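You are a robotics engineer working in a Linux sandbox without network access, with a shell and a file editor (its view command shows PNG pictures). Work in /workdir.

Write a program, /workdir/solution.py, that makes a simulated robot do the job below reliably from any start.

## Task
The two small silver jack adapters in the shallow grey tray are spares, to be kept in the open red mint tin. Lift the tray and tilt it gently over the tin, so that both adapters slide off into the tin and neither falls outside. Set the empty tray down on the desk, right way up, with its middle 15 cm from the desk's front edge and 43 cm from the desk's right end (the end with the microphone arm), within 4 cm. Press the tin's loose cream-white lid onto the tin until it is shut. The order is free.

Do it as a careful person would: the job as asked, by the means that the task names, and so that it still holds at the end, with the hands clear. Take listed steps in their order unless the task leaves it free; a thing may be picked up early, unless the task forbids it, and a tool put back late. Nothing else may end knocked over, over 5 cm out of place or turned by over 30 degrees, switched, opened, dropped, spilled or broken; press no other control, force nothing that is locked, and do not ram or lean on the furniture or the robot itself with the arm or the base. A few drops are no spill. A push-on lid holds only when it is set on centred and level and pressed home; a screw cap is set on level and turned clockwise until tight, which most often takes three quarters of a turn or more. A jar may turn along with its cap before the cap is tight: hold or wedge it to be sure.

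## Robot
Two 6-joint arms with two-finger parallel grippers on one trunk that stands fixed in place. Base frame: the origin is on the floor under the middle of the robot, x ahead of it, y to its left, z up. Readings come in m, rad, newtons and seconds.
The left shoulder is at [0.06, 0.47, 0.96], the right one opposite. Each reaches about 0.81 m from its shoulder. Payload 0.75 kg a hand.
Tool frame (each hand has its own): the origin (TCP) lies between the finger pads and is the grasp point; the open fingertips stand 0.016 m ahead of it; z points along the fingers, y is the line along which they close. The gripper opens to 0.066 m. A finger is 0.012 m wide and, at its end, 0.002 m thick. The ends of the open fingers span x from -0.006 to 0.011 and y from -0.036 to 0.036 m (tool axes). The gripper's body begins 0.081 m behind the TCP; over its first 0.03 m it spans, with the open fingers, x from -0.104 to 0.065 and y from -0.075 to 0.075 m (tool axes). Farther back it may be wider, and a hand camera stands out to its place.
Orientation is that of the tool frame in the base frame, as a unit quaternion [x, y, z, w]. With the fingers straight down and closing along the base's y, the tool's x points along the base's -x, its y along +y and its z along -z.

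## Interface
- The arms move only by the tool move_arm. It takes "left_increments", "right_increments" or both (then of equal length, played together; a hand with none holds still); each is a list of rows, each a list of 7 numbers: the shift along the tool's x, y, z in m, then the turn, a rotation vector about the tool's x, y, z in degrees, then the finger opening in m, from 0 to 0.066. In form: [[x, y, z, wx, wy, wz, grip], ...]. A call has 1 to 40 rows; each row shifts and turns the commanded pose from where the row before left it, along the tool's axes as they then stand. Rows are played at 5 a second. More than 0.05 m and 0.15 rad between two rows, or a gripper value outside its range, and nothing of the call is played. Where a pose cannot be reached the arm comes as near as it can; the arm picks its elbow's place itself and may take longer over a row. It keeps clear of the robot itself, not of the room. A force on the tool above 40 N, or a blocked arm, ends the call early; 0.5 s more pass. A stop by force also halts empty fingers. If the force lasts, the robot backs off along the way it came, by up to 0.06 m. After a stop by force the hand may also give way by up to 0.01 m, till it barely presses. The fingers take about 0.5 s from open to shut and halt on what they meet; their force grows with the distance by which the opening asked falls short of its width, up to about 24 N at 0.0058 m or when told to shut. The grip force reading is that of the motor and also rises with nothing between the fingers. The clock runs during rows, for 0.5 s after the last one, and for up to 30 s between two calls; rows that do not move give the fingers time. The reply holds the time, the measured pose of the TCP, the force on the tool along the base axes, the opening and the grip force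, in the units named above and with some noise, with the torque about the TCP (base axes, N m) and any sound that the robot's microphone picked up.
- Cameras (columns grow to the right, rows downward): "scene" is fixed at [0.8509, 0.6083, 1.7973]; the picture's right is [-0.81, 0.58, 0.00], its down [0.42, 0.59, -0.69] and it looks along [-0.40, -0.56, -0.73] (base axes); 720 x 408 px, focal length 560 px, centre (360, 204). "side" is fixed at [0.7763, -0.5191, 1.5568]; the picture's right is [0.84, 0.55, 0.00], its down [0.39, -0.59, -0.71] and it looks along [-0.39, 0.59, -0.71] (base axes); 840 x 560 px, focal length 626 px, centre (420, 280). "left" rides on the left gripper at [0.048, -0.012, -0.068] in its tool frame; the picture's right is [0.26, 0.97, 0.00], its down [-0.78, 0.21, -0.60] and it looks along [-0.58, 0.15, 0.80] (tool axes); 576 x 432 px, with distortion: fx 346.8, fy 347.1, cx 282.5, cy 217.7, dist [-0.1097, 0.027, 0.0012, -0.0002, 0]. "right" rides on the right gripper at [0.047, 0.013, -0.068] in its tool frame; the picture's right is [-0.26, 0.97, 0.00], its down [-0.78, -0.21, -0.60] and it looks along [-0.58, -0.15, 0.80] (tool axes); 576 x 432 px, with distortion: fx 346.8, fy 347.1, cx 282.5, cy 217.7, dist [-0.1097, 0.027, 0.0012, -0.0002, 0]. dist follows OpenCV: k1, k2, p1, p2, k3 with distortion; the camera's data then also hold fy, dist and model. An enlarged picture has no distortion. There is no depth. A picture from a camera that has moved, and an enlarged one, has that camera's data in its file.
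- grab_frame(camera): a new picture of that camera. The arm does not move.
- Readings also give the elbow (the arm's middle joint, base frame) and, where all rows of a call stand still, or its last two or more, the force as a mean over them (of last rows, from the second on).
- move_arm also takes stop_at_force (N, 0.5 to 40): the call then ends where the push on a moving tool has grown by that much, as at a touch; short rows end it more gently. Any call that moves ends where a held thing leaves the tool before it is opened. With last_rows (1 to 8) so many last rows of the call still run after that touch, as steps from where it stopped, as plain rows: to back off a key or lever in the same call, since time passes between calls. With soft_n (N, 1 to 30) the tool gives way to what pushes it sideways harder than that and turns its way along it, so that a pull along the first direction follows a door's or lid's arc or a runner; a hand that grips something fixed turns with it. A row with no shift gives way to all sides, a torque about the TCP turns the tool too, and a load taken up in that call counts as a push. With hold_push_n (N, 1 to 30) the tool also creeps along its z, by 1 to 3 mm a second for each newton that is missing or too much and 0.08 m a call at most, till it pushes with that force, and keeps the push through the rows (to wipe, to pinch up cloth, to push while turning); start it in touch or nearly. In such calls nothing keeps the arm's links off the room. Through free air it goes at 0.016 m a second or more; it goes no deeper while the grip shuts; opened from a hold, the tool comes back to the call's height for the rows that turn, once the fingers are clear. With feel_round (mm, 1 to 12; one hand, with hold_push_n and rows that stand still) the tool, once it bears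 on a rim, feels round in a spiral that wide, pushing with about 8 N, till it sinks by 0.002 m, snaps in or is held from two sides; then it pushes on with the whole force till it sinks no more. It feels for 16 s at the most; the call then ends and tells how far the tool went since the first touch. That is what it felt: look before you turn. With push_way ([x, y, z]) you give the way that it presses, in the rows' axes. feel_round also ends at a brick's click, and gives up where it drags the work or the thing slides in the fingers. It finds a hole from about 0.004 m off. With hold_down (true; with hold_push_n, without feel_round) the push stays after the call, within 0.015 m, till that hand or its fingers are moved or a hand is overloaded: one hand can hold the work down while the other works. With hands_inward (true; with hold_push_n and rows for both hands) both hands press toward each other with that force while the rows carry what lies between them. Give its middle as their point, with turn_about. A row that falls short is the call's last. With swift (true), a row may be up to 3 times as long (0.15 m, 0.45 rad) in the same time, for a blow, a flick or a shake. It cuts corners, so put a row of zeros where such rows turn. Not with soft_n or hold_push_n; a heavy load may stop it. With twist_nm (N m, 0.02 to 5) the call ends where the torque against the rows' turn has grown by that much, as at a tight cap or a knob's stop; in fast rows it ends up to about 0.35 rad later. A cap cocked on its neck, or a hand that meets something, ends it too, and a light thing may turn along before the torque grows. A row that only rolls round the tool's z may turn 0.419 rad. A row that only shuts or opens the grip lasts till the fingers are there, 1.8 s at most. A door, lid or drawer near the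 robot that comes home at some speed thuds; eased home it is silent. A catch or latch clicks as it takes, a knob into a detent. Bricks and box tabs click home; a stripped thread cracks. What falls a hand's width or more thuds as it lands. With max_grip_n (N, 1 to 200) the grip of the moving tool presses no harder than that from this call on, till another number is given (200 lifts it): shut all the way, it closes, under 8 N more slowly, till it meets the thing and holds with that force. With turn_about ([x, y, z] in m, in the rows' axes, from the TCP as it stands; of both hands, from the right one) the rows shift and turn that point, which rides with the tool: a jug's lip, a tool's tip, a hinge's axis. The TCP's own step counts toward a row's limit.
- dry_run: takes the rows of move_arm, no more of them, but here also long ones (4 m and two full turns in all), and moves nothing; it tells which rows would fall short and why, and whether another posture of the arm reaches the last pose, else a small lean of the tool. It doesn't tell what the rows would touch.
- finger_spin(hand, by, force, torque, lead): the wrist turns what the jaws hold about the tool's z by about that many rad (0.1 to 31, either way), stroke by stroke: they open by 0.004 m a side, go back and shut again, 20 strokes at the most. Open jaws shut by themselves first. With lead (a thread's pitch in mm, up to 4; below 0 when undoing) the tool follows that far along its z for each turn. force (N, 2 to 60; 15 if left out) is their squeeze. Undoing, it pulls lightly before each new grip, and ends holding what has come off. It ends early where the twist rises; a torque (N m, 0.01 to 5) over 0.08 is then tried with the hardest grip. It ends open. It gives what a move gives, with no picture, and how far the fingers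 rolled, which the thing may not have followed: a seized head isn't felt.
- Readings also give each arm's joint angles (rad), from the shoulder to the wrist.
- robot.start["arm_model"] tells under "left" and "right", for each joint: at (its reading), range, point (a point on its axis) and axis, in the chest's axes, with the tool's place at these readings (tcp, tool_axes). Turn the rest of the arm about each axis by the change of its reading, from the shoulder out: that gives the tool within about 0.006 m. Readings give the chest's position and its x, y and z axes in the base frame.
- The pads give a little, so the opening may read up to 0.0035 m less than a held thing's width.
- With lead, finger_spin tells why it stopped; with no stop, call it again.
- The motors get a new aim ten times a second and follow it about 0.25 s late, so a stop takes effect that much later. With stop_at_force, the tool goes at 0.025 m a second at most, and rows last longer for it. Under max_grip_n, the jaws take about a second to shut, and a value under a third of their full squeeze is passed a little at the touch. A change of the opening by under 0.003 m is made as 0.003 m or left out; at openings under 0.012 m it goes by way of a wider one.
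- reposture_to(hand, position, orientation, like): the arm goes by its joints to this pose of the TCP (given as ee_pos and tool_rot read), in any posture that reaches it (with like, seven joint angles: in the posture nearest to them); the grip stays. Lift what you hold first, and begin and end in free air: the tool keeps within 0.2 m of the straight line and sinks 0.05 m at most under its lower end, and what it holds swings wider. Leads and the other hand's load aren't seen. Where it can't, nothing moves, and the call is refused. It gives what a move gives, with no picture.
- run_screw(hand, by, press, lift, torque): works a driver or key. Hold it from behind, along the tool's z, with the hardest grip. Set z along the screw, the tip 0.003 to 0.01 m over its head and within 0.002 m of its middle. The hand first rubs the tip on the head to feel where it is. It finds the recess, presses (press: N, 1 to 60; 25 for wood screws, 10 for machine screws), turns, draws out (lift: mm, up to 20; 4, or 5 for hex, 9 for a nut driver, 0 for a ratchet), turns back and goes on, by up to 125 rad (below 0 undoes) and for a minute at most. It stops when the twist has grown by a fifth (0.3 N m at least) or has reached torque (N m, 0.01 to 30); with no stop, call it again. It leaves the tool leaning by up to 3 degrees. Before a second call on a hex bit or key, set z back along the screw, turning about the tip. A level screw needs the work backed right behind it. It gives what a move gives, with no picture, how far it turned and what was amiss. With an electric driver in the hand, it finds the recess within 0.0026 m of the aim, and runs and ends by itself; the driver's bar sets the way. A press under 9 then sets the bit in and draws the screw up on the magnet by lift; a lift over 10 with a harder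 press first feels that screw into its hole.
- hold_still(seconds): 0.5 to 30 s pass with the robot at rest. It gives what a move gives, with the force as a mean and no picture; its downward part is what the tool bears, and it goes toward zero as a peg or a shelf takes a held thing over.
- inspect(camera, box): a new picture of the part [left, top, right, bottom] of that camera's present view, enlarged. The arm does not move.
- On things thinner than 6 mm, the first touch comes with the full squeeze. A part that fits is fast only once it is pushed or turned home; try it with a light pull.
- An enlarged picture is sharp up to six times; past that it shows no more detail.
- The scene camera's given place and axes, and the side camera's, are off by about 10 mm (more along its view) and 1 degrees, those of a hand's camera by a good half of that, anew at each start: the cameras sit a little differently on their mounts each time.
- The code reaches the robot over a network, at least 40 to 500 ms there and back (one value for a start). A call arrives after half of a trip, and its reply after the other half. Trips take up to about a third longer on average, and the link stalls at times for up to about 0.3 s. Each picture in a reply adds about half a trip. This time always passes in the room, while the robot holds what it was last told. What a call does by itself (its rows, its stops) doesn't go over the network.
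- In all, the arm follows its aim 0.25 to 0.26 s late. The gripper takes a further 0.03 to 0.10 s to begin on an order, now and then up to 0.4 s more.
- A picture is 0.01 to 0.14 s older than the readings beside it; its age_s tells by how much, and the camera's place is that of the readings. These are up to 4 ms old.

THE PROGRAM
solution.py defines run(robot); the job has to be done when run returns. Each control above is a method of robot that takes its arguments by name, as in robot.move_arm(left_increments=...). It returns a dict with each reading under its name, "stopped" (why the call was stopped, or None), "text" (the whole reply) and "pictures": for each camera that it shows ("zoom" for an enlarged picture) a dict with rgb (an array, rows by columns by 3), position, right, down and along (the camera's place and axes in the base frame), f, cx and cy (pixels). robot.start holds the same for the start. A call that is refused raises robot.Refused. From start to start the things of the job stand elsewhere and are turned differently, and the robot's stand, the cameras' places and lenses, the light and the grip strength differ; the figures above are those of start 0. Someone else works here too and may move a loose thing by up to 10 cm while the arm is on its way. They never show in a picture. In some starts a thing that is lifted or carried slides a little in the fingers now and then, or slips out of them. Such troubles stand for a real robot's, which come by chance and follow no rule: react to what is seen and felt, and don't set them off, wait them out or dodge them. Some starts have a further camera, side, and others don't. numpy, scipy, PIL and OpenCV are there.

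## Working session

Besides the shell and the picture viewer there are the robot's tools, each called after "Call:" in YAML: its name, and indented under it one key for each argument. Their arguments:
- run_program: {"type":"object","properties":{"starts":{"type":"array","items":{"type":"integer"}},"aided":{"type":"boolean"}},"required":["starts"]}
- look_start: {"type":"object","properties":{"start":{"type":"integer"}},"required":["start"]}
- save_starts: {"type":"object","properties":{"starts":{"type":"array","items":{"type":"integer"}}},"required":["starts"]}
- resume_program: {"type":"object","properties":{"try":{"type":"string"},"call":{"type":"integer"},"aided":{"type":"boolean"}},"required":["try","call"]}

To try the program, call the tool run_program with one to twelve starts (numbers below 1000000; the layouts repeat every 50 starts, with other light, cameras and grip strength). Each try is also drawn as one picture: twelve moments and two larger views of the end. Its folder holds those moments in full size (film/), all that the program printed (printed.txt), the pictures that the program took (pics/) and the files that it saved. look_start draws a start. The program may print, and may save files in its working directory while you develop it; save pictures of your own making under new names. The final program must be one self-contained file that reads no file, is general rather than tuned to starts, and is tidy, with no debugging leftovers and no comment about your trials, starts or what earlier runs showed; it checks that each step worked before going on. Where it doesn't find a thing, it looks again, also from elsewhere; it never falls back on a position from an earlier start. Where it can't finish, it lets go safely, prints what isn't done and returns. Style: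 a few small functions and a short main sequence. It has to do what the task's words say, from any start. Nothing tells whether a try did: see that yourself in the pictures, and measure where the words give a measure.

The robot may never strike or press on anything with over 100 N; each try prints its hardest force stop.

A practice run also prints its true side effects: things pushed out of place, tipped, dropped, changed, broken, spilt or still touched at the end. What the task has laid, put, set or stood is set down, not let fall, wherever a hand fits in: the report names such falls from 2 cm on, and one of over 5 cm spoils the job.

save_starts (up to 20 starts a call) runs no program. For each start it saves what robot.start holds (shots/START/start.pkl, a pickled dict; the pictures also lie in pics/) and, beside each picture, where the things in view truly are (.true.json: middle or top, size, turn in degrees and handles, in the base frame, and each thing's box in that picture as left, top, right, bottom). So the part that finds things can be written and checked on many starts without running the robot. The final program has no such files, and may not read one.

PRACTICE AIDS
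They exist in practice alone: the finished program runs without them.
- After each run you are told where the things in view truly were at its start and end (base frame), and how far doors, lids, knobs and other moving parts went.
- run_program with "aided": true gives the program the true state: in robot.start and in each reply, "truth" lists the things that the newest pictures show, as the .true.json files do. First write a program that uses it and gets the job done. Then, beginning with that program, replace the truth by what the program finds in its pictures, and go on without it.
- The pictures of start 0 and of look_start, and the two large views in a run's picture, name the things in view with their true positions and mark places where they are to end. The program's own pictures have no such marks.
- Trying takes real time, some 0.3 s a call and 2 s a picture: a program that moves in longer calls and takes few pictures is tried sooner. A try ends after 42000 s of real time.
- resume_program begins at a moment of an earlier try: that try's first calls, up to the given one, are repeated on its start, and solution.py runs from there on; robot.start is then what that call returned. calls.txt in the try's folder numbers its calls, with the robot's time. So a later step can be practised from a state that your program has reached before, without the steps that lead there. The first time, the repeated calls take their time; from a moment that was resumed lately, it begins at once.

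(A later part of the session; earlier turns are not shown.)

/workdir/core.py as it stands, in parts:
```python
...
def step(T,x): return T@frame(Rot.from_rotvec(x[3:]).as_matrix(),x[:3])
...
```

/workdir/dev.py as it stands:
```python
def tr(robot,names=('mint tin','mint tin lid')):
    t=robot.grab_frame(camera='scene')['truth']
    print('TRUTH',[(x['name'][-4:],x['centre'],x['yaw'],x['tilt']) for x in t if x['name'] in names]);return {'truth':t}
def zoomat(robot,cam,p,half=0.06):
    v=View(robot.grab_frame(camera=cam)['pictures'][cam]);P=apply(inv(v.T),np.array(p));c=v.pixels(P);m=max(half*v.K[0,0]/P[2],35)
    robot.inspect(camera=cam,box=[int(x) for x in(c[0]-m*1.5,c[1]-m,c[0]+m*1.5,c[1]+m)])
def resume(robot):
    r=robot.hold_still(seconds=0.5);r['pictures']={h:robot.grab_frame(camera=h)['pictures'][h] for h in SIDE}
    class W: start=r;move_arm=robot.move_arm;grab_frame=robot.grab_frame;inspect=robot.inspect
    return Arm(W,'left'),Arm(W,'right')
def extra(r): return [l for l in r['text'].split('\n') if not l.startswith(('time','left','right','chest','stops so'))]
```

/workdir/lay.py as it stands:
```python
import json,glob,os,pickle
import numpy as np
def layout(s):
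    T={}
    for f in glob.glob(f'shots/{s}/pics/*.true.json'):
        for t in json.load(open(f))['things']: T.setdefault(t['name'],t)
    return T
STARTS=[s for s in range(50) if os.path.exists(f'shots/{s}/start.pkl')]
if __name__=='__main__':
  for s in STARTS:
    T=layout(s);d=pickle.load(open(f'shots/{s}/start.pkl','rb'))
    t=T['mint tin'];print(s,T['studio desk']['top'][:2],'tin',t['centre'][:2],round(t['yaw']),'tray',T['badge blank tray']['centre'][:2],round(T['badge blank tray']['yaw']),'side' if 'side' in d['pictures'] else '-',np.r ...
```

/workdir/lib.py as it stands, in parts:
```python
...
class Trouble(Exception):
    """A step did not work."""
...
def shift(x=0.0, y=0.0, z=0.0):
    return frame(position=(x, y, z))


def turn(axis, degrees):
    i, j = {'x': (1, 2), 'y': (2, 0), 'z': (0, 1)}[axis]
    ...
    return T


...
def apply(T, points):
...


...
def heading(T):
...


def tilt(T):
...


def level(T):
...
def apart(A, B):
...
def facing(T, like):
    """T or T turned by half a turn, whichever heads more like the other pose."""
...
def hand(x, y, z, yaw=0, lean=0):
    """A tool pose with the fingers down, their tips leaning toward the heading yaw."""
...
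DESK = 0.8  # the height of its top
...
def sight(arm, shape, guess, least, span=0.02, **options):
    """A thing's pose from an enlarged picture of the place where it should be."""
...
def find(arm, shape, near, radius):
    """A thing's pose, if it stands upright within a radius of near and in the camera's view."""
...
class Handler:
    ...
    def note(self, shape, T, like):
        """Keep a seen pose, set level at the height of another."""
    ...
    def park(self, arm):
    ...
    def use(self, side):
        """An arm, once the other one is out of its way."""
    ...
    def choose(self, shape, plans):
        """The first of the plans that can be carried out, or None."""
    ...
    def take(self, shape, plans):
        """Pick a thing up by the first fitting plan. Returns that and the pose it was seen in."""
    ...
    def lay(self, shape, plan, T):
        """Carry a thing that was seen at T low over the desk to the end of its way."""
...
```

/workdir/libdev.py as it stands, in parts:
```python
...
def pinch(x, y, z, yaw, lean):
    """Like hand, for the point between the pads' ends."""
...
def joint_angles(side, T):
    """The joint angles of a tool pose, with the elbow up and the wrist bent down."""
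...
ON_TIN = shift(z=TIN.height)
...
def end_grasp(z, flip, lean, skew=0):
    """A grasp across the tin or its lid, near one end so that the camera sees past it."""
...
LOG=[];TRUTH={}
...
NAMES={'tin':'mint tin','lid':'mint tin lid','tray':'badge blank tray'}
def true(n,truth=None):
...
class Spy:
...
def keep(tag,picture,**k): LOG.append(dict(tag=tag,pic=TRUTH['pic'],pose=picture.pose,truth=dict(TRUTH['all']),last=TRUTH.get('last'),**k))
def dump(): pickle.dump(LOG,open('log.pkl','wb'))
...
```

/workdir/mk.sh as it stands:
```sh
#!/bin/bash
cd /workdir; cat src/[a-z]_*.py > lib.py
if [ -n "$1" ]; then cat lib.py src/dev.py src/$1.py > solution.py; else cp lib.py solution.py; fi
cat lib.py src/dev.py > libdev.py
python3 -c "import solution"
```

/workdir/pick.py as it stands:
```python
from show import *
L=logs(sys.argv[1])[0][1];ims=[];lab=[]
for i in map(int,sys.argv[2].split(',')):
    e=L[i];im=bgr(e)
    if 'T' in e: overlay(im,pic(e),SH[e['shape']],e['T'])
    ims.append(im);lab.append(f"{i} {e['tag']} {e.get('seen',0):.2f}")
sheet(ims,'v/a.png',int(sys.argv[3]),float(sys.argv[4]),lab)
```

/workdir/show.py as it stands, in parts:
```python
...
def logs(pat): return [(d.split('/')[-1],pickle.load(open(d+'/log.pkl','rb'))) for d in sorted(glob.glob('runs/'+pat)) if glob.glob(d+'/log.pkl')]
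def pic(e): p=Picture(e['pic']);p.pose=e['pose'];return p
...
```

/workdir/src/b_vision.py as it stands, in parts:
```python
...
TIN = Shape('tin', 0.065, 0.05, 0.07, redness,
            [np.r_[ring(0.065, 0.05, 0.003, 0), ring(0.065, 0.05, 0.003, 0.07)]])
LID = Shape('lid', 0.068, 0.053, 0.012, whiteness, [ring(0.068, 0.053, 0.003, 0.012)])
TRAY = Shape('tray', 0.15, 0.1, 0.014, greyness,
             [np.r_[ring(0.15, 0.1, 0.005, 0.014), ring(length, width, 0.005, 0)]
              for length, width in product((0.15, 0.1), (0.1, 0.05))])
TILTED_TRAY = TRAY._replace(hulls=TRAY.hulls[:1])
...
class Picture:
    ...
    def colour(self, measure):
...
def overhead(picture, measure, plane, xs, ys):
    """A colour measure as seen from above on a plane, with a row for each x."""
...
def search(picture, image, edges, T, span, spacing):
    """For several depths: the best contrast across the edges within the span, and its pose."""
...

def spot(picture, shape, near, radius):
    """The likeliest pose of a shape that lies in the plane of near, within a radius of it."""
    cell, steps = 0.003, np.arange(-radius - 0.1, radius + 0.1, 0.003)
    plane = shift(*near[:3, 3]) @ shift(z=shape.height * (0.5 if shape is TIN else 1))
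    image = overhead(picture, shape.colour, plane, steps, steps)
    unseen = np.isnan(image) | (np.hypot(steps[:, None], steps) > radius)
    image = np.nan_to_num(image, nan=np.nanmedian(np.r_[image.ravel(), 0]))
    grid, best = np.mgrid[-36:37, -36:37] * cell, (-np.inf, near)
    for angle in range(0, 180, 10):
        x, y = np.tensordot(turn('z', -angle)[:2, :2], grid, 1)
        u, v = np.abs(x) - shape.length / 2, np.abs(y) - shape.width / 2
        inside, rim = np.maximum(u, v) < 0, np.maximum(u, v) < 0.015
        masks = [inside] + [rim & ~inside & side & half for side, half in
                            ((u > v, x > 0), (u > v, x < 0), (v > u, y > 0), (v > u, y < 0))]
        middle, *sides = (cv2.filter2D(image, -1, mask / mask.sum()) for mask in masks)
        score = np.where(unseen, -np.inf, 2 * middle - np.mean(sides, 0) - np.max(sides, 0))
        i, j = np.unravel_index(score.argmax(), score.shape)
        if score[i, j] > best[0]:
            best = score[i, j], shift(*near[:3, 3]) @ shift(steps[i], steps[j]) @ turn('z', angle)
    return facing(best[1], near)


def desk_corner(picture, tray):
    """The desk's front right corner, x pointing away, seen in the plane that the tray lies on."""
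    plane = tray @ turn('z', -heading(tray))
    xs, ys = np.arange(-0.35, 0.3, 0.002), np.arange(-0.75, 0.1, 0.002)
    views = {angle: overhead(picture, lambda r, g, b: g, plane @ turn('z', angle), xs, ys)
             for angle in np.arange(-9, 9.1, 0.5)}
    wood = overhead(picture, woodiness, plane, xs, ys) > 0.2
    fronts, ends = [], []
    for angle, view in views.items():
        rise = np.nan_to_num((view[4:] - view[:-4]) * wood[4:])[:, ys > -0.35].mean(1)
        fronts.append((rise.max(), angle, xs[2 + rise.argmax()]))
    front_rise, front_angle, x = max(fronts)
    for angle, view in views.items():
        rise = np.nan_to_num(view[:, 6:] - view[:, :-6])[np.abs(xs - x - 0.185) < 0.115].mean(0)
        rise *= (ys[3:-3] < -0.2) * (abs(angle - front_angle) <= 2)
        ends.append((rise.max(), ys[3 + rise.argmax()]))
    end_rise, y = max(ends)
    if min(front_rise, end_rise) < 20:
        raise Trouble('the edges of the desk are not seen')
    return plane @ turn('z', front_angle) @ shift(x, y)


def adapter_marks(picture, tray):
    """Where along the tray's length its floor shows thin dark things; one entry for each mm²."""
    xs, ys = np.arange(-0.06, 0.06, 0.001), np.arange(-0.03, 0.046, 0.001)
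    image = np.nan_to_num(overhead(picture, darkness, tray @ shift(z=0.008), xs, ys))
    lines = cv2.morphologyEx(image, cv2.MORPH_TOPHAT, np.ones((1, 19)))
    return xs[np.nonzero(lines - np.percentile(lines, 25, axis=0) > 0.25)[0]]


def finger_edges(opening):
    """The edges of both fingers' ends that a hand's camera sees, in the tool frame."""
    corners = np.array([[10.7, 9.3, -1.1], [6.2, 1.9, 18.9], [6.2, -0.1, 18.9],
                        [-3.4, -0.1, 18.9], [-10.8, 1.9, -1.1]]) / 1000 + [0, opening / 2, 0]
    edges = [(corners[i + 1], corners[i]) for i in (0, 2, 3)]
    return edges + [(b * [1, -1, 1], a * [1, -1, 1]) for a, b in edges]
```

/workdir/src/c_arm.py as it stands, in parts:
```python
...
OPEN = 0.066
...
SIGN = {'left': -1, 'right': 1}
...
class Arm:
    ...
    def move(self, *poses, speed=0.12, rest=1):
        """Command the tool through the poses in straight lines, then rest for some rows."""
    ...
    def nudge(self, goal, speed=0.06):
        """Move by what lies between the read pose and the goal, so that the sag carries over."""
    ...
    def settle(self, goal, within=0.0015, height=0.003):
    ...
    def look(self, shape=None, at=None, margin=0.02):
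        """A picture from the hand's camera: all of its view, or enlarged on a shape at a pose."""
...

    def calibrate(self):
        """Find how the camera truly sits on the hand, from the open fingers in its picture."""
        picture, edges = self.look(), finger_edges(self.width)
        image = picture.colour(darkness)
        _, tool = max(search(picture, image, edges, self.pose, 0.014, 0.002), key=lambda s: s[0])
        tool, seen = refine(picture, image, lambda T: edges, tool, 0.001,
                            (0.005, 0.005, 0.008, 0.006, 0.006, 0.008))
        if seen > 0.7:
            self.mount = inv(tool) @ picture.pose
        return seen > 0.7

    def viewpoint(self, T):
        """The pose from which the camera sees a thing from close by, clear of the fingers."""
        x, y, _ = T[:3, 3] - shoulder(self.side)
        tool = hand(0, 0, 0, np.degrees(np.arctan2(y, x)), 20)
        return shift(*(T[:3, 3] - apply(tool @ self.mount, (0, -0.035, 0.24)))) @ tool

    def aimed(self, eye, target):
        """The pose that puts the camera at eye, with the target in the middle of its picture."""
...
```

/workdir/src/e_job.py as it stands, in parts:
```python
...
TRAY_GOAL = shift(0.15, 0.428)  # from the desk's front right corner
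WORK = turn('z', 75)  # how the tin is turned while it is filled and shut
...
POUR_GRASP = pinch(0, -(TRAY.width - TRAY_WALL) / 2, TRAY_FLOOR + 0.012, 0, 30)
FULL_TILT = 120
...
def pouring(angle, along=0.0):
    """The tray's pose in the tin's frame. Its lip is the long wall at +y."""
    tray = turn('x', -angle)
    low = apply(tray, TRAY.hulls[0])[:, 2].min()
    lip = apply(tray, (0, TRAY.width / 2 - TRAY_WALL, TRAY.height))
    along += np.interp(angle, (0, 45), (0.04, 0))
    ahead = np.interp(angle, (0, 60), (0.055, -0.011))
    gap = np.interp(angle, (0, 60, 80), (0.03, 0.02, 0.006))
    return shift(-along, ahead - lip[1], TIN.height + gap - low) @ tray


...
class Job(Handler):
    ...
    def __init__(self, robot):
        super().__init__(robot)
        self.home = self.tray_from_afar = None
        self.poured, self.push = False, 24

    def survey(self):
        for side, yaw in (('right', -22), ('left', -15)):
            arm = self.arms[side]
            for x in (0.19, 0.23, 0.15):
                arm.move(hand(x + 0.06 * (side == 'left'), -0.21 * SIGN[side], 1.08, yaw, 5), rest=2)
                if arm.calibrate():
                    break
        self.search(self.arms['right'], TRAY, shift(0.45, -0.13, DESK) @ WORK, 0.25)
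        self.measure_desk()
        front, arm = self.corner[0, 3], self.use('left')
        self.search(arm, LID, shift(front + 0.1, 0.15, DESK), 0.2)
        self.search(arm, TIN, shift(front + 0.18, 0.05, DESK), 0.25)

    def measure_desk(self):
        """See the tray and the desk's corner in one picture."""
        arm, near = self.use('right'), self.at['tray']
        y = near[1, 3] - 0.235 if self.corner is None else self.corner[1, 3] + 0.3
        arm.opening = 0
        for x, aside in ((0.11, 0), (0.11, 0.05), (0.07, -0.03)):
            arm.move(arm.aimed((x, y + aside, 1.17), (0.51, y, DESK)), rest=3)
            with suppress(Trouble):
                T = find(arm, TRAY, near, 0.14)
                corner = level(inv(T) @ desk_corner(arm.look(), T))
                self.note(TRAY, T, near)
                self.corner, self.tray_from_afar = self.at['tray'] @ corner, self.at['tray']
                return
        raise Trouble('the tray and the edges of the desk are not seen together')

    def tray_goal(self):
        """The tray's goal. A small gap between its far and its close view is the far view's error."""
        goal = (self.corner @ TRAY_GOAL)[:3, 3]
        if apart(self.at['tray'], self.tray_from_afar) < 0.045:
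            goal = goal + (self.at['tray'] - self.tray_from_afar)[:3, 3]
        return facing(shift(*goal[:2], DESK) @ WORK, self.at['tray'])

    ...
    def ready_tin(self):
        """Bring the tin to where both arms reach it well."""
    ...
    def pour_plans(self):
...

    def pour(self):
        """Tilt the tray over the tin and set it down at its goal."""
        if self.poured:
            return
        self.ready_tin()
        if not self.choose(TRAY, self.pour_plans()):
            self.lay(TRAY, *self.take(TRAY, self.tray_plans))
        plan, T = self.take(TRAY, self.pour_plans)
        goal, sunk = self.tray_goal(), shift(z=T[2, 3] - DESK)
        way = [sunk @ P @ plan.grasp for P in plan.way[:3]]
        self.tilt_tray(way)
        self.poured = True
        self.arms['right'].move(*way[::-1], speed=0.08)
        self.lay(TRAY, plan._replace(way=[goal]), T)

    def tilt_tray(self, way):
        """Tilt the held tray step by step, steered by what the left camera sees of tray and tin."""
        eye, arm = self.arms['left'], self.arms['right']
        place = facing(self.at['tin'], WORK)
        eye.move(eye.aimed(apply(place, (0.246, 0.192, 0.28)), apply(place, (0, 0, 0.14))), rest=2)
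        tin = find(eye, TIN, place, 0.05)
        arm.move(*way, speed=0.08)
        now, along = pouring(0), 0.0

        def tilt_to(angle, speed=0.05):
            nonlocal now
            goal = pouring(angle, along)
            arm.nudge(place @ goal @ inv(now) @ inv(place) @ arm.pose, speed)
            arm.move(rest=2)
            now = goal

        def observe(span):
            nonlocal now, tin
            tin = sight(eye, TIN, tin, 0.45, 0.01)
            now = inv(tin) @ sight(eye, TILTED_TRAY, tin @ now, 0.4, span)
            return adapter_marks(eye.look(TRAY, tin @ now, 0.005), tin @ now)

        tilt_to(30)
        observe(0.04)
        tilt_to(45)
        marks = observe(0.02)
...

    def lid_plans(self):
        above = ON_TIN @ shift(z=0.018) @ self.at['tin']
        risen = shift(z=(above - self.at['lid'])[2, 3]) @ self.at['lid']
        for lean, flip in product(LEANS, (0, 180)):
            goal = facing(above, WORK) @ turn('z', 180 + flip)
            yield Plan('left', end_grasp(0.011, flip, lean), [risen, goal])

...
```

View /workdir/v/a.png

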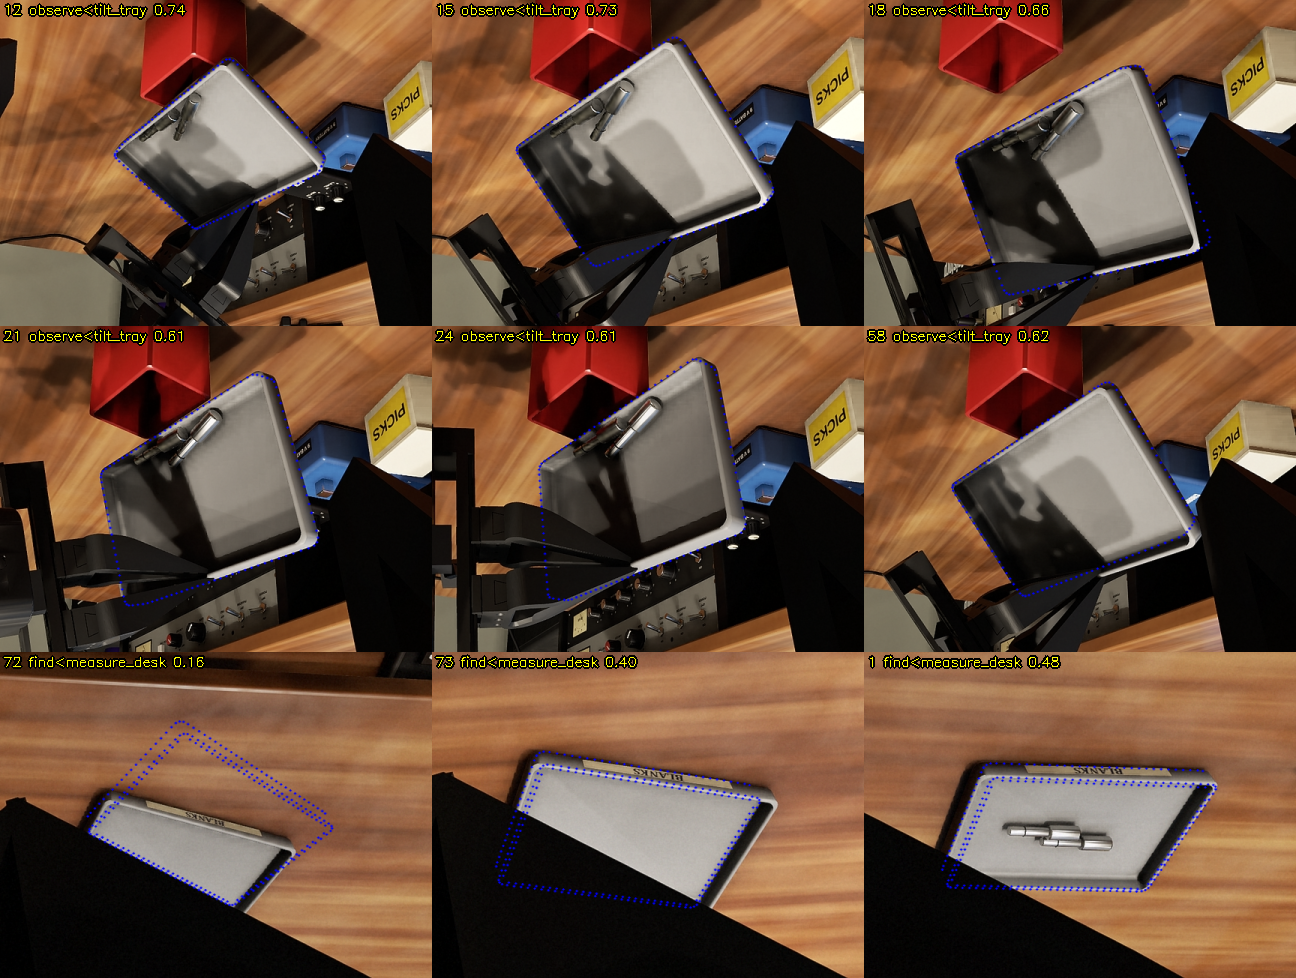

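```bash
cd /workdir; python3 - <<'E'
s=open('src/b_vision.py').read()
old=s[s.index("def spot("):s.index("def desk_corner")]
new='''def spot(picture, shape, near, radius):
    """The likeliest pose of a shape that stands in the plane of near, within a radius of it."""
    cell, hull = 0.003, shape.hulls[0]
    steps, height = np.arange(-radius - 0.1, radius + 0.1, cell), hull[:, 2].mean()
    plane = shift(*near[:3, 3]) @ shift(z=height)
    image = overhead(picture, shape.colour, plane, steps, steps)
    unseen = np.isnan(image) | (np.hypot(steps[:, None], steps) > radius)
    image = np.nan_to_num(image, nan=np.nanmedian(np.r_[image.ravel(), 0]))
    ray, grid, best = (plane - picture.pose)[:3, 3], np.mgrid[-40:41, -40:41], (-np.inf, near)
    for angle in range(0, 180, 10):
        corners = apply(turn('z', angle), hull) - np.outer(hull[:, 2] - height, ray / ray[2])
        outline = cv2.convexHull(np.int32(corners[:, 1::-1] / cell + 40.5))
        inside = cv2.fillConvexPoly(np.zeros((81, 81)), outline, 1)
        rim = cv2.dilate(inside, np.ones((9, 9))) - inside
        x, y = np.tensordot(turn('z', -angle)[:2, :2] / [[shape.length], [shape.width]], grid, 1)
        masks = [inside] + [rim * (a > np.abs(b)) for a, b in ((x, y), (-x, y), (y, x), (-y, x))]
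        middle, *sides = (cv2.filter2D(image, -1, mask / mask.sum()) for mask in masks)
        score = np.where(unseen, -np.inf, 2 * middle - np.mean(sides, 0) - np.max(sides, 0))
        i, j = np.unravel_index(score.argmax(), score.shape)
        if score[i, j] > best[0]:
            best = score[i, j], shift(*near[:3, 3]) @ shift(steps[i], steps[j]) @ turn('z', angle)
    return facing(best[1], near)


'''
s=s.replace(old,new)
s=s.replace("[np.abs(xs - x - 0.185) < 0.115]","[np.abs(xs - x - 0.15) < 0.08]")
open('src/b_vision.py','w').write(s)
E
./mk.sh log; cat > t14.py <<'E'
from show import *
for n,L in logs('01[01]*'):
    for e in L:
        if e['tag'].startswith('wide'):
            p=pic(e);out=[]
            for sh,near,r in (((TIN,shift(.48,.05,.8),.25),(LID,shift(true('lid',e['truth'].values())[0,3]-.06,.15,.8),.2)) if 'left' in e['tag'] else ((TRAY,shift(.45,-.13,.8),.25),)):
                T=spot(p,sh,near,r);t=true(sh.name,e['truth'].values());out.append((sh.name,((T-t)[:2,3]*1000).round().tolist(),round(heading(inv(facing(t,T))@T))))
            print(n,e['tag'],out)
E
python3 t14.py
```

```text
010_start0 wide right [('tray', [-280.0, -15.0], 10)]
010_start0 wide left [('tin', [-13.0, -8.0], -23), ('lid', [-18.0, -1.0], 0)]
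010_start12 wide right [('tray', [31.0, 23.0], 0)]
010_start12 wide left [('tin', [-31.0, 17.0], -2), ('lid', [-24.0, 10.0], 0)]
010_start2 wide right [('tray', [36.0, -45.0], 90)]
010_start2 wide left [('tin', [-25.0, 47.0], 72), ('lid', [-12.0, 32.0], 60)]
010_start20 wide right [('tray', [9.0, -1.0], 0)]
010_start20 wide left [('tin', [243.0, -137.0], -49), ('lid', [-6.0, -2.0], 0)]
010_start29 wide right [('tray', [-8.0, -75.0], -10)]
010_start29 wide left [('tin', [34.0, -25.0], 80), ('lid', [21.0, -19.0], 0)]
010_start7 wide right [('tray', [-12.0, 52.0], 20)]
010_start7 wide left [('tin', [16.0, -2.0], -6), ('lid', [9.0, 3.0], 0)]
011_start0 wide right [('tray', [-7.0, 33.0], 0)]
011_start0 wide right [('tray', [-22.0, 18.0], 0)]
011_start0 wide left [('tin', [-19.0, -5.0], -3), ('lid', [-18.0, -4.0], 0)]
011_start20 wide right [('tray', [0.0, -34.0], 0)]
011_start20 wide right [('tray', [9.0, -31.0], 0)]
011_start20 wide left [('tin', [-9.0, -2.0], 1), ('lid', [0.0, -5.0], 0)]
011_start33 wide right [('tray', [-35.0, -13.0], 0)]
011_start33 wide right [('tray', [-32.0, -13.0], 0)]
011_start33 wide left [('tin', [-7.0, 22.0], 26), ('lid', [-18.0, 19.0], 0)]
011_start9 wide right [('tray', [20.0, -9.0], 10)]
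011_start9 wide right [('tray', [41.0, 6.0], 0)]
011_start9 wide left [('tin', [-3.0, 30.0], -79), ('lid', [-15.0, 26.0], 0)]
```

```bash
cd /workdir; python3 - <<'E'
s=open('src/e_job.py').read()
s=s.replace("(0.03, 0.02, 0.006))","(0.03, 0.022, 0.01))")
old=s[s.index("    def survey"):s.index("    def tray_goal")]
new='''    def survey(self):
        """Calibrate the hands' cameras; find the tray, the desk's corner, the lid and the tin."""
        for side, spots in (('right', (0.19, 0.23, 0.15)), ('left', (0.29, 0.25, 0.33))):
            self.arms[side].calibrate(hand(x, -0.21 * SIGN[side], 1.08, -20, 5) for x in spots)
        self.search(self.arms['right'], TRAY, shift(0.45, -0.13, DESK) @ WORK, 0.25)
        self.measure_desk()
        front, arm = self.corner[0, 3], self.use('left')
        self.search(arm, LID, shift(front + 0.1, 0.15, DESK), 0.2)
        self.search(arm, TIN, shift(front + 0.18, 0.05, DESK), 0.25)

    def measure_desk(self):
        """See the tray, what lies in it and the desk's corner, all from one place."""
        arm, near = self.use('right'), self.at['tray']
        front, end = near[:2, 3] - (0.16, 0.54) if self.corner is None else self.corner[:2, 3]
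        arm.opening = 0
        for back, aside in ((0, 0), (0.03, 0.05), (-0.02, -0.04)):
            x, y = 0.1 - back, end + 0.3 + aside
            ahead = 0.44 * np.tan(np.arctan2(front - x, 0.44) + np.radians(26))
            arm.move(arm.aimed((x, y, DESK + 0.44), (x + ahead, y, DESK)), rest=3)
            with suppress(Trouble):
                T = find(arm, TRAY, near, 0.14)
                corner = level(inv(T) @ desk_corner(arm.look(), T))
                self.marks = adapter_marks(arm.look(TRAY, T, 0.005), T)
                self.note(TRAY, T, near)
                self.corner, self.tray_from_afar = self.at['tray'] @ corner, self.at['tray']
                return
        raise Trouble('the tray and the edges of the desk are not seen together')

'''
s=s.replace(old,new)
old=s[s.index("    def pour(self)"):s.index("    def lid_plans")]
new='''    def pour(self):
        """Tilt the tray over the tin, set it down at its goal and see that it is empty."""
        if not self.poured:
            self.ready_tin()
            if not self.choose(TRAY, self.pour_plans()):
                self.lay(TRAY, *self.take(TRAY, self.tray_plans))
            plan, T = self.take(TRAY, self.pour_plans)
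            way = [shift(z=T[2, 3] - DESK) @ P @ plan.grasp for P in plan.way[:3]]
            self.tilt_tray(way, -np.sign(plan.grasp[1, 3]) * np.mean(self.marks or [0]))
            self.poured = True
            self.arms['right'].move(*way[::-1], speed=0.08)
            self.lay(TRAY, plan._replace(way=[self.tray_goal()]), T)
        self.park(self.arms['right'])
        self.measure_desk()
        if self.marks:
            self.poured = False
            raise Trouble('an adapter has stayed in the tray')

    def tilt_tray(self, way, along):
        """Tilt the held tray step by step, steered by what the left camera sees of tray and tin."""
        eye, arm = self.arms['left'], self.arms['right']
        place, grasp = facing(self.at['tin'], WORK), POUR_GRASP
        eye.move(eye.aimed(apply(place, (0.246, 0.192, 0.28)), apply(place, (0, 0, 0.14))), rest=2)
        tin = find(eye, TIN, place, 0.05)
        arm.move(*way, speed=0.08)
        place = arm.pose @ inv(grasp) @ inv(pouring(0))
        for angle in (30, 45, 60, 72, 82, 90, 98, 106, 113, FULL_TILT):
            goal = place @ pouring(angle, along) @ grasp
            arm.nudge(goal, speed=0.05 if angle < 80 else 0.025)
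            arm.settle(goal, within=0.003)
            arm.move(rest=2 if angle < FULL_TILT else 8)
            if angle < 85:
                tin = sight(eye, TIN, tin, 0.45, 0.01)
                guess = tin @ inv(place) @ arm.pose @ inv(grasp)
                tray = inv(tin) @ sight(eye, TILTED_TRAY, guess, 0.4, 0.04 if angle == 30 else 0.015)
                place = shift(*(arm.pose - place @ tray @ grasp)[:3, 3]) @ place
                grasp = inv(place @ tray) @ arm.pose
            probe(eye, angle)
        arm.move(*(shift(z=0.01) @ place @ pouring(a, along) @ grasp for a in (FULL_TILT, 90, 60, 30)), speed=0.08)

    def place_tray(self):
        """Shift the tray until it is seen at its goal."""
        for _ in range(3):
            if self.at['tray'] is not self.tray_from_afar:
                self.park(self.arms['right'])
                self.measure_desk()
            if apart(self.at['tray'], self.corner @ TRAY_GOAL) < 0.02:
                return
            self.lay(TRAY, *self.take(TRAY, self.tray_plans))
        raise Trouble('the tray does not get to its goal')

'''
s=s.replace(old,new)
s=s.replace("self.poured, self.push = False, 24","self.marks, self.poured, self.push = [], False, 24")
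open('src/e_job.py','w').write(s)

s=open('src/b_vision.py').read()
old=s[s.index("def adapter_marks"):s.index("def finger_edges")]
new='''def adapter_marks(picture, tray):
    """Where along the tray's length its floor shows the fine lines of shiny things, if at all."""
    xs, ys = np.arange(-0.06, 0.06, 0.001), np.arange(-0.036, 0.036, 0.001)
    image = np.nan_to_num(overhead(picture, darkness, tray @ shift(z=0.008), xs, ys))
    lines = cv2.morphologyEx(image, cv2.MORPH_TOPHAT, np.ones((7, 7)))
    marks = xs[np.nonzero(lines > 0.2)[0]]
    return list(marks) if len(marks) > 30 else []


'''
s=s.replace(old,new)
open('src/b_vision.py','w').write(s)

s=open('src/c_arm.py').read()
old=s[s.index("    def calibrate"):s.index("    def viewpoint")]
new='''    def calibrate(self, poses):
        """Find how the camera truly sits on the hand, from the open fingers in its picture."""
        self.opening = OPEN
        for pose in poses:
            self.move(pose, rest=2)
            picture, edges = self.look(), finger_edges(self.width)
            image = picture.colour(darkness)
            _, tool = max(search(picture, image, edges, self.pose, 0.014, 0.002), key=lambda s: s[0])
            tool, seen = refine(picture, image, lambda T: edges, tool, 0.001,
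                                (0.005, 0.005, 0.008, 0.006, 0.006, 0.008))
            if seen > 0.7:
                self.mount = inv(tool) @ picture.pose
                return
        raise Trouble(f'the {self.side} camera does not make out its fingers')

'''
s=s.replace(old,new)
open('src/c_arm.py','w').write(s)
E
cat > src/log.py <<'E'

import sys,traceback,time
_fit,_marks,_run,_corner,_refine=fit,adapter_marks,run,desk_corner,refine
OUT=open('trace.txt','w')
def say(*a): print(TRUTH.get('call'),*a,file=OUT,flush=True)
def mm(v): return ','.join('%.0f'%(x*1000) for x in v)
def show(T): return mm(T[:3,3])+'/'+','.join('%.0f'%a for a in Rotation.from_matrix(T[:3,:3]).as_euler('xyz',degrees=True))
def fit(picture,shape,guess,span=0.02,turns=(0,),sway=0.08):
    T,q=_fit(picture,shape,guess,span,turns,sway)
    f=sys._getframe(2);tag=f.f_code.co_name if f.f_code.co_name!='find' else f.f_back.f_code.co_name
    name='tilted' if shape is TILTED_TRAY else shape.name
    keep(tag,picture,T=T,shape=name,seen=q,guess=guess,span=span,turns=turns,sway=sway,call=TRUTH['call'])
    try: t=true(shape.name);e='E %s/%.0f'%(mm(apply(T,(0,0,shape.height/2))-apply(t,(0,0,shape.height/2))),heading(inv(facing(t,T))@T))
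    except Exception: e=''
    say('#%d'%(len(LOG)-1),tag,name,'%.2f'%q,show(T),'G',mm((T-guess)[:3,3]),e)
    return T,q
def refine(picture,image,edges_at,T,spacing,leeway,*a):
    T,q=_refine(picture,image,edges_at,T,spacing,leeway,*a)
    if spacing==0.001: keep('cal',picture,seen=q,tool=T);say('#%d'%(len(LOG)-1),'cal %.2f'%q)
    return T,q
def probe(eye,angle):
    t=eye.robot.grab_frame(camera='left').get('truth')
    if not t: return
    g=lambda n:[x for x in t if x['name']==n]
    if not(g('mint tin') and g('badge blank tray')): return
    tin=facing(true('tin',t),WORK);tr_=g('badge blank tray')[0];th=tr_['tilt'];c=apply(inv(tin),tr_['centre']);R=turn('x',-th)
    lip=c+apply(R,(0,.0475,.007));low=c[2]+min(apply(R,(0,.05,.007))[2],apply(R,(0,.05,-.007))[2])-.07
    say('POUR',angle,th,'tin',mm(tin[:2,3]),'lip',mm(lip[:2]),'gap',mm([low]),'ad',[mm(apply(inv(tin),x['centre'])) for x in g('jack adapter')])
def adapter_marks(picture,tray):
    m=_marks(picture,tray);keep('marks',picture,T=tray,shape='tray',seen=len(m));say('#%d'%(len(LOG)-1),'marks',len(m),mm([np.mean(m)]) if m else '');return m
def desk_corner(picture,tray):
    keep('desk',picture,T=tray,shape='tray');return _corner(picture,tray)
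def wrap(cls,name,after=None):
    f=getattr(cls,name)
    def g(s,*a,**k):
        try: r=f(s,*a,**k)
        except Trouble as t: say(name,'TROUBLE',t);raise
        if after: after(s,r,*a,**k)
        return r
    setattr(cls,name,g)
def state():
    return [(n,mm(true(n)[:3,3]),round(heading(true(n)))) for n in('tin','lid') if NAMES[n] in TRUTH['all']]
wrap(Arm,'touch_down',lambda s,r,goal:say('touch',s.side,show(inv(goal)@s.pose),round(s.reading[s.side+'_contact_force'][2])))
wrap(Arm,'grip',lambda s,r,w:say('grip',s.side,s.width))
wrap(Arm,'press',lambda s,r,f:say('press',f,s.reading['stopped']))
wrap(Arm,'move')
wrap(Job,'take',lambda s,r,shape,p:say('took',shape.name,r[0].side,'lean %.0f'%(180-tilt(r[0].grasp)),'to',show(r[0].way[-1]) if r[0].way else ''))
wrap(Job,'measure_desk',lambda s,r:say('DESK',show(s.corner),'tray rel',show(inv(s.corner)@s.at['tray']),'true',mm(true('tray')[:2,3]-np.array(TRUTH['all']['studio desk']['top'][:2])+[.18,.71]) if 'studio desk' in TRUTH['all'] else ''))
wrap(Job,'attempt',lambda s,r,step:say('==== STEP',step.__name__,r,state()))
def run(robot):
    try: _run(Spy(robot))
    finally: dump()
E
./mk.sh log
```

```text
(no output)
```

Call:
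run_program:
  starts: [3]
  aided: true

```text
start 3: the program ran to its end; ended at 512 s after 413 calls; force stops 1, the hardest at 40 N; side effects: none; picture: runs/015_start3/film.png
truly, at the start (base frame, m): badge blank tray middle [0.45, -0.13, 0.807], turned -90.0 degrees; mint tin middle [0.351, 0.049, 0.835], turned 151.0 degrees; jack adapter middle [0.45, -0.146, 0.809], turned -90.0 degrees; jack adapter middle [0.459, -0.121, 0.809], turned -90.0 degrees; studio desk top [0.47, 0.04, 0.8], turned -90.0 degrees; microphone boom middle [0.472, -0.286, 1.223], turned to 45.0 degrees (shut -5.0, open 45.0); mint tin lid middle [0.45, 0.15, 0.806], turned -90.0 degrees; headphones middle [0.471, 0.394, 0.842], turned -70.0 degrees; gate pedal footswitch middle [0.616, -0.142, 0.847], slid to -0.0 (shut 0.0, open 0.004)
truly, at the end (base frame, m): badge blank tray middle [0.442, -0.234, 0.807], turned -105.0 degrees; mint tin middle [0.446, -0.002, 0.835], turned 78.0 degrees; jack adapter middle [0.451, -0.009, 0.808], turned 64.0 degrees; jack adapter middle [0.436, -0.004, 0.808], turned 63.0 degrees; studio desk top [0.47, 0.04, 0.8], turned -90.0 degrees; microphone arm middle [0.344, -0.579, 0.965], turned to -20.0 degrees (shut -20.0, open 80.0); microphone boom middle [0.472, -0.286, 1.223], turned to 45.0 degrees (shut -5.0, open 45.0); headphones middle [0.471, 0.394, 0.842], turned -70.0 degrees; gate pedal footswitch middle [0.616, -0.142, 0.847], slid to -0.0 (shut 0.0, open 0.004); preamp phantom switch middle [0.682, -0.285, 0.902], turned to -0.0 degrees (shut 0.0, open 38.0); preamp pad switch middle [0.682, -0.33, 0.902], turned to -0.0 degrees (shut 0.0, open 38.0); preamp power switch middle [0.682, -0.24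, 0.911], turned to 38.0 degrees (shut 0.0, open 38.0); preamp gain knob middle [0.685, -0.385, 0.905], turned to 0.0 degrees (shut 0.0, open 270.0); compressor threshold knob middle [0.686, -0.3, 0.838], turned to 0.0 degrees (shut 0.0, open 270.0); compressor power switch middle [0.682, -0.24, 0.835], turned to -0.0 degrees (shut 0.0, open 38.0); compressor ratio dial middle [0.686, -0.36, 0.838], turned to 0.0 degrees (shut 0.0, open 150.0)
truly, parts that move: microphone boom turns from -5 (shut) to 45 (open) degrees: 45 at the start, 45 to 45 on the way, 45 at the end; gate pedal footswitch slides from 0 (shut) to 4 (open) mm: -0 at the start, -0 to -0 on the way, -0 at the end; microphone arm turns from -20 (shut) to 80 (open) degrees: -20 at the start, -20 to -20 on the way, -20 at the end; function key slides from 0 (shut) to 2 (open) mm: -0 at the start, -0 to -0 on the way, -0 at the end; v key slides from 0 (shut) to 2 (open) mm: -0 at the start, -0 to -0 on the way, -0 at the end; c key slides from 0 (shut) to 2 (open) mm: -0 at the start, -0 to -0 on the way, -0 at the end; left alt key slides from 0 (shut) to 2 (open) mm: -0 at the start, -0 to -0 on the way, -0 at the end; space bar slides from 0 (shut) to 2 (open) mm: -0 at the start, -0 to -0 on the way, -0 at the end
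Trouble: the left arm stopped: stopped in row 1 (left hand): the force on the tool passed its limit at 40 N (the readings are from after the stop); the commanded pose is now the measured one.
iou 20406 24791
Trouble: the tin is not back in its place.
Trouble: the lid is not seen from close by.
Trouble: the lid is not seen from close by.
Trouble: the lid is not seen from close by.
Not done: putting the tin back.
```

```bash
cd /workdir; grep -v 'tilt_tray' runs/015_start3/trace.txt | cut -c1-150 | head -75
```

```text
2 #0 cal 0.90
4 #1 cal 0.98
7 #2 search tray 0.84 465,-149,806/-2,1,87 G -10,1,6 E 15,-19,6/-3
11 #3 measure_desk tray 0.75 484,-159,801/-1,1,86 G -8,-6,1 E 34,-29,1/-4
13 #5 marks 558 -3
13 DESK 286,-670,800/0,0,-4 tray rel 162,524,0/0,0,90 true 160,540
17 #6 search lid 1.00 467,154,801/-3,-0,91 G 1,1,1 E 17,4,1/1
20 #7 search tin 0.97 368,49,799/1,-2,-28 G 0,1,-1 E 16,-0,-1/1
20 ==== STEP survey True [('tin', '351,49,800', 151), ('lid', '450,150,800', -90)]
23 #8 examine tin 0.67 364,37,793/-1,-5,-26 G -2,4,-7 E 10,-10,-7/3
25 #9 take tin 0.91 358,45,796/1,-2,-29 G -6,8,3 E 6,-4,-4/0
35 grip left 0.0489
35 took tin left lean 10 to 445,-0,800/0,0,-105
42 move TROUBLE the left arm stopped: stopped in row 1 (left hand): the force on the tool passed its limit at 40 N (the readings are from after the st
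42 touch_down TROUBLE the left arm stopped: stopped in row 1 (left hand): the force on the tool passed its limit at 40 N (the readings are from after 
53 touch left -2,1,1/0,-1,0 10
62 #10 examine tin 0.60 383,20,762/6,2,58 G 7,-7,-38 E 32,-31,-38/87
65 #11 examine tin 0.83 363,45,796/1,-2,-29 G -5,7,-4 E 7,-5,-4/-0
68 #12 examine tin 0.70 362,43,797/1,2,150 G -10,9,-3 E 7,-6,-3/-1
70 #13 take tin 0.97 363,47,796/-1,1,151 G 0,5,-1 E 6,-3,-4/0
77 grip left 0.0489
77 took tin left lean 10 to 445,-0,800/0,0,75
87 touch left -1,-0,-16/-0,0,-0 -6
93 #14 examine tin 0.89 445,-7,797/-2,-1,71 G -6,11,-3 E 6,-5,-3/1
97 #15 examine tin 0.91 446,-2,794/-1,1,68 G -5,-4,-6 E 9,1,-6/-2
99 #16 take tin 0.83 442,-2,794/-2,2,68 G -4,-0,1 E 4,2,-6/-2
107 grip right 0.049
107 took tin right lean 10 to 445,-0,800/0,0,75
119 touch right -1,1,1/0,-0,-0 1
129 #17 examine tin 0.91 451,-5,797/-2,-1,78 G -6,10,-3 E 7,-5,-3/0
133 #18 examine tray 0.74 457,-131,794/-0,1,88 G -3,-5,-6 E 7,-1,-6/-2
135 #19 take tray 0.45 447,-125,794/1,3,89 G -10,6,-0 E -3,5,-6/-1
144 touch right -0,-1,2/0,-0,1 4
147 grip right 0.0022
147 took tray right lean 30 to 450,-5,930/-120,0,78
157 POUR 30 31 tin 442,0 lip -24,9 gap 26 ad ['-43,1,107', '-15,-5,111']
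163 POUR 45 46 tin 442,0 lip 4,9 gap 22 ad ['-15,2,104', '13,-4,109']
169 POUR 60 61 tin 442,0 lip -2,-14 gap 15 ad ['-20,-20,96', '7,-26,102']
174 POUR 72 74 tin 442,0 lip -1,-13 gap 10 ad ['-20,-20,90', '7,-23,97']
179 POUR 82 84 tin 442,0 lip 1,-13 gap 7 ad ['-18,-18,85', '10,-20,92']
182 POUR 90 91 tin 442,-1 lip 4,-12 gap 9 ad ['-15,-17,86', '-1,10,8']
185 POUR 98 99 tin 442,-1 lip 3,-13 gap 8 ad ['-17,-18,86', '-1,10,8']
188 POUR 106 107 tin 442,-1 lip 2,-15 gap 7 ad ['-18,-17,86', '-1,10,8']
191 POUR 113 114 tin 441,-1 lip 4,-15 gap 8 ad ['-4,-5,8', '-1,9,8']
194 POUR 120 121 tin 441,-1 lip 5,-14 gap 10 ad ['-4,-5,8', '-1,9,8']
206 touch right -6,-1,-14/0,0,1 -11
215 #31 measure_desk tray 0.64 475,-257,792/-3,2,70 G 4,2,-8 E 33,-23,-8/-5
217 #33 marks 0 
217 DESK 283,-672,800/0,0,-5 tray rel 156,430,0/0,0,75 true 152,436
217 ==== STEP pour True [('tin', '441,-1,800', 78), ('lid', '450,150,800', -90)]
217 ==== STEP place_tray True [('tin', '441,-1,800', 78), ('lid', '450,150,800', -90)]
221 #34 examine tin 0.91 450,-5,797/-2,-1,78 G -7,12,-3 E 8,-4,-3/0
224 #35 examine lid 0.93 455,148,797/2,1,-90 G 3,0,-3 E 5,-2,-3/0
226 #36 take lid 0.95 451,146,792/1,-0,-90 G -4,-2,-5 E 1,-4,-8/0
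237 touch left -1,1,-2/-0,0,-0 9
240 grip left 0.0519
240 took lid left lean 20 to 450,-5,888/0,0,-102
241 #37 shut_tin lid 0.66 448,145,820/1,1,-90 G -0,-2,-0 E -1,-7,-6/-0
243 #38 shut_tin lid 0.59 451,-2,888/0,-0,-102 G 0,0,-0 E -1,-7,-7/1
244 #39 shut_tin tin 0.46 443,-6,793/1,1,-100 G -9,-3,-6 E 1,-6,-7/2
249 #40 shut_tin lid 0.61 441,-7,878/1,1,-100 G -0,-0,0 E -2,-8,-8/0
250 #41 shut_tin tin 0.41 443,-6,794/1,1,-100 G -0,1,0 E 1,-6,-6/2
256 touch left -7,-0,-17/-0,-0,-1 -1
269 touch left -4,1,-14/-0,0,0 -3
271 press 24 None
275 #42 examine lid 0.98 446,-3,869/-2,-1,80 G 1,-0,-1 E 5,-2,-2/1
277 #43 take lid 0.96 442,-6,863/-1,-0,80 G -4,-3,-6 E 1,-5,-8/1
292 grip left 0.0519
292 took lid left lean 20 to 
307 touch left -1,0,-2/-0,-0,0 2
312 ==== STEP shut_tin True [('tin', '443,-2,800', 78), ('lid', '443,-2,871', -101)]
316 #44 examine lid 0.99 450,-5,866/-1,1,77 G 4,4,-4 E 7,-3,-5/-2
318 #45 take lid 0.98 443,3,863/-1,1,77 G -7,8,-4 E -0,5,-8/-2
327 grip right 0.0522
327 took lid right lean 30 to 364,37,870/0,0,-17
```

```bash
cd /workdir; grep -v 'tilt_tray' runs/015_start3/trace.txt | cut -c1-150 | sed -n 76,92p; sed -n '36,43p;78,88p' runs/015_start3/calls.txt | cut -c1-260;  python3 pick.py '015*' 8,10,12,4,32,46 3 0.7
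```

```text
334 touch right -8,-1,-12/0,-0,-0 -8
340 #46 examine lid 0.16 353,4,865/0,1,33 G 34,26,-5 E -10,-29,65/46
343 #47 search lid 0.27 315,23,825/2,0,-3 G 2,3,-45 E -48,-10,25/10
346 #48 search lid 0.95 375,19,807/-3,-5,-18 G 41,13,-63 E 12,-14,7/-5
349 #49 search lid 0.65 345,16,834/1,2,-16 G 31,-1,-36 E -18,-17,34/-3
352 #50 examine lid 0.57 356,-22,837/1,-0,-105 G 11,33,-33 E -7,-55,37/88
356 #51 examine lid 0.08 337,45,842/-1,-0,-170 G 20,-17,-28 E -26,12,42/23
359 #52 search lid 0.65 348,28,831/-2,-1,169 G 21,10,-39 E -15,-6,31/2
362 #53 examine lid 0.49 335,57,860/-0,1,167 G 23,-9,-10 E -28,24,60/-0
365 #54 search lid 0.65 350,32,831/-2,-1,168 G 22,4,-39 E -13,-1,31/1
368 #55 examine lid 0.51 335,58,860/0,1,167 G 24,-7,-10 E -28,25,60/-0
371 #56 search lid 0.66 350,38,832/-1,-1,168 G 23,8,-38 E -13,5,32/1
371 take TROUBLE the lid is not seen from close by
375 #57 examine lid 0.11 298,75,894/-1,-1,-174 G -17,4,24 E -65,42,94/19
378 #58 search lid 0.68 360,37,822/-1,-3,168 G 33,7,-48 E -2,4,22/1
381 #59 examine lid 0.51 336,59,861/0,0,167 G 24,-8,-9 E -27,26,61/-0
384 #60 search lid 0.97 378,34,798/1,9,167 G 50,2,-72 E 14,1,-2/-0
36 47.0 s move_arm
37 48.3 s move_arm
38 49.1 s move_arm
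39 50.7 s move_arm
40 51.8 s move_arm
41 52.9 s move_arm
42 54.3 s move_arm
43 61.8 s move_arm
78 105.1 s move_arm
79 106.3 s move_arm
80 107.2 s move_arm
81 108.3 s move_arm
82 109.1 s move_arm
83 110.0 s move_arm
84 110.8 s move_arm
85 111.7 s move_arm
86 112.6 s move_arm
87 113.5 s move_arm
88 115.1 s move_arm
```

View /workdir/v/a.png

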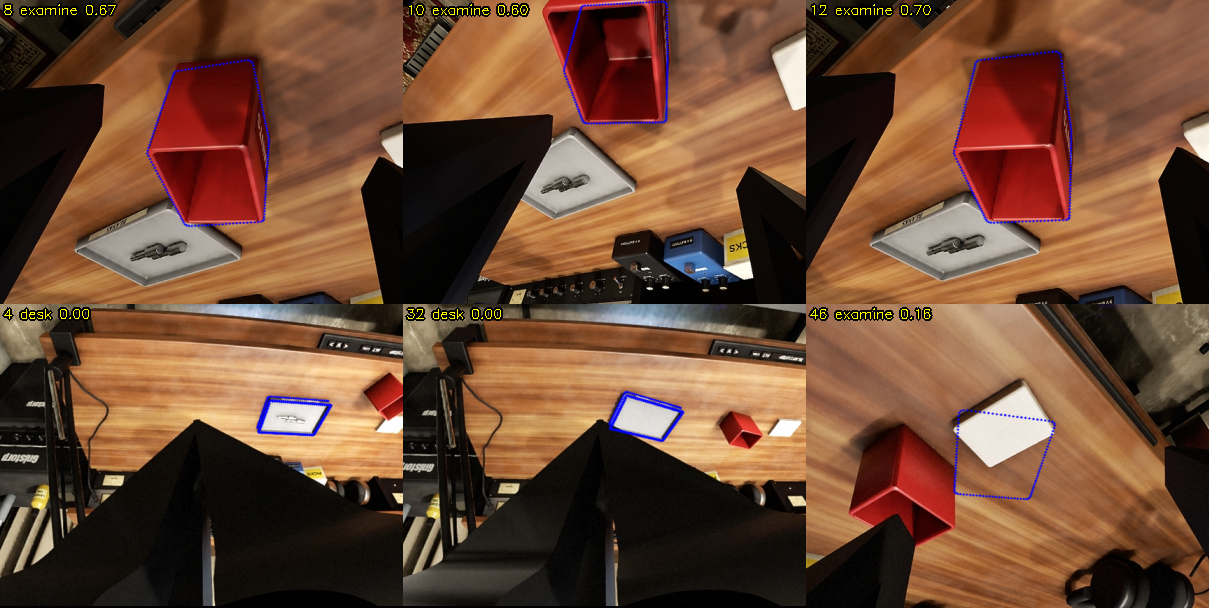

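```bash
cd /workdir; python3 - <<'E'
from libdev import *
from lay import *
print(layout(3)['studio desk'])
for y in(0.03,0.06,0.08):
  tin=shift(.445,y,.8)@WORK
  print(y,[round(joint_angles('right',tin@pouring(a)@POUR_GRASP)[2]) for a in(0,15,30,45,60,90,120)])
for y in(-0.02,0,0.03):
  tin=shift(.445,y,.8)@WORK
  print(y,[round(joint_angles('left',tin@ON_TIN@shift(z=.02)@end_grasp(.011,180,l))[2]) for l in(10,20,30,40)],'press',[round(joint_angles('left',shift(.445,y,.87)@pinch(0,0,.023,-55,l))[2]) for l in(10,20,30)])
E
cat > t15.py <<'E'
from show import *
import time
for n,L in logs('01[45]*'):
    for i,e in enumerate(L):
        if e.get('shape')=='tin' and len(e['turns'])>1:
            p=pic(e);t=true('tin',e['truth'].values());out=[]
            for span,turns in((.03,range(0,180,20)),(.02,range(0,180,20)),(.02,range(0,180,10))):
                t0=time.time();T,q=fit(p,TIN,e['guess'],span,turns);out.append('%.2f %s %.0f (%.1fs)'%(q,((T-t)[:3,3]*1000).round(),heading(inv(facing(t,T))@T),time.time()-t0))
            if n.startswith('015'):print(i,*out,sep=' | ')
E
python3 t15.py
```

```text
{'name': 'studio desk', 'top': [0.47, 0.04, 0.8], 'size': [1.36, 0.34], 'yaw': -90.0}
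0.03 [66, 66, 68, 70, 76, 86, 84]
0.06 [57, 57, 58, 60, 67, 77, 75]
0.08 [49, 49, 50, 52, 60, 70, 68]
-0.02 [11, 38, 51, 59] press [22, 53, 69]
0 [33, 47, 57, 64] press [39, 60, 75]
0.03 [48, 58, 65, 71] press [53, 69, 82]
7 | 0.97 [17. -0. -1.] 1 (0.1s) | 0.97 [17. -0. -1.] 1 (0.1s) | 0.97 [17. -0. -1.] 1 (0.2s)
8 | 0.67 [ 13. -12.  -7.] 3 (0.1s) | 0.69 [ 12. -11.  -6.] 2 (0.1s) | 0.90 [ 8. -5. -4.] 0 (0.2s)
10 | 0.60 [ 28. -30. -38.] 87 (0.1s) | 0.58 [ 7. -6. -5.] 0 (0.1s) | 0.58 [ 7. -6. -5.] 0 (0.2s)
11 | 0.83 [ 8. -5. -4.] -0 (0.1s) | 0.83 [ 8. -5. -4.] -0 (0.1s) | 0.83 [ 8. -5. -4.] -0 (0.2s)
12 | 0.70 [ 7. -7. -3.] -1 (0.1s) | 0.68 [ 12. -10.  -5.] 2 (0.1s) | 0.88 [ 9. -5. -3.] -0 (0.2s)
14 | 0.89 [ 8. -5. -3.] 1 (0.1s) | 0.89 [ 8. -5. -3.] 1 (0.1s) | 0.89 [ 8. -5. -3.] 1 (0.2s)
15 | 0.91 [ 9.  0. -6.] -2 (0.1s) | 0.91 [ 9.  0. -6.] -2 (0.1s) | 0.91 [ 9.  0. -6.] -2 (0.2s)
17 | 0.91 [ 9. -5. -3.] 0 (0.1s) | 0.91 [ 9. -5. -3.] 0 (0.1s) | 0.91 [ 9. -5. -3.] 0 (0.2s)
20 | 0.92 [12. -5. -9.] 0 (0.1s) | 0.92 [12. -5. -9.] 0 (0.1s) | 0.92 [12. -5. -9.] 0 (0.2s)
34 | 0.91 [ 9. -4. -3.] 0 (0.1s) | 0.91 [ 9. -4. -3.] 0 (0.1s) | 0.91 [ 9. -4. -3.] 0 (0.2s)
```

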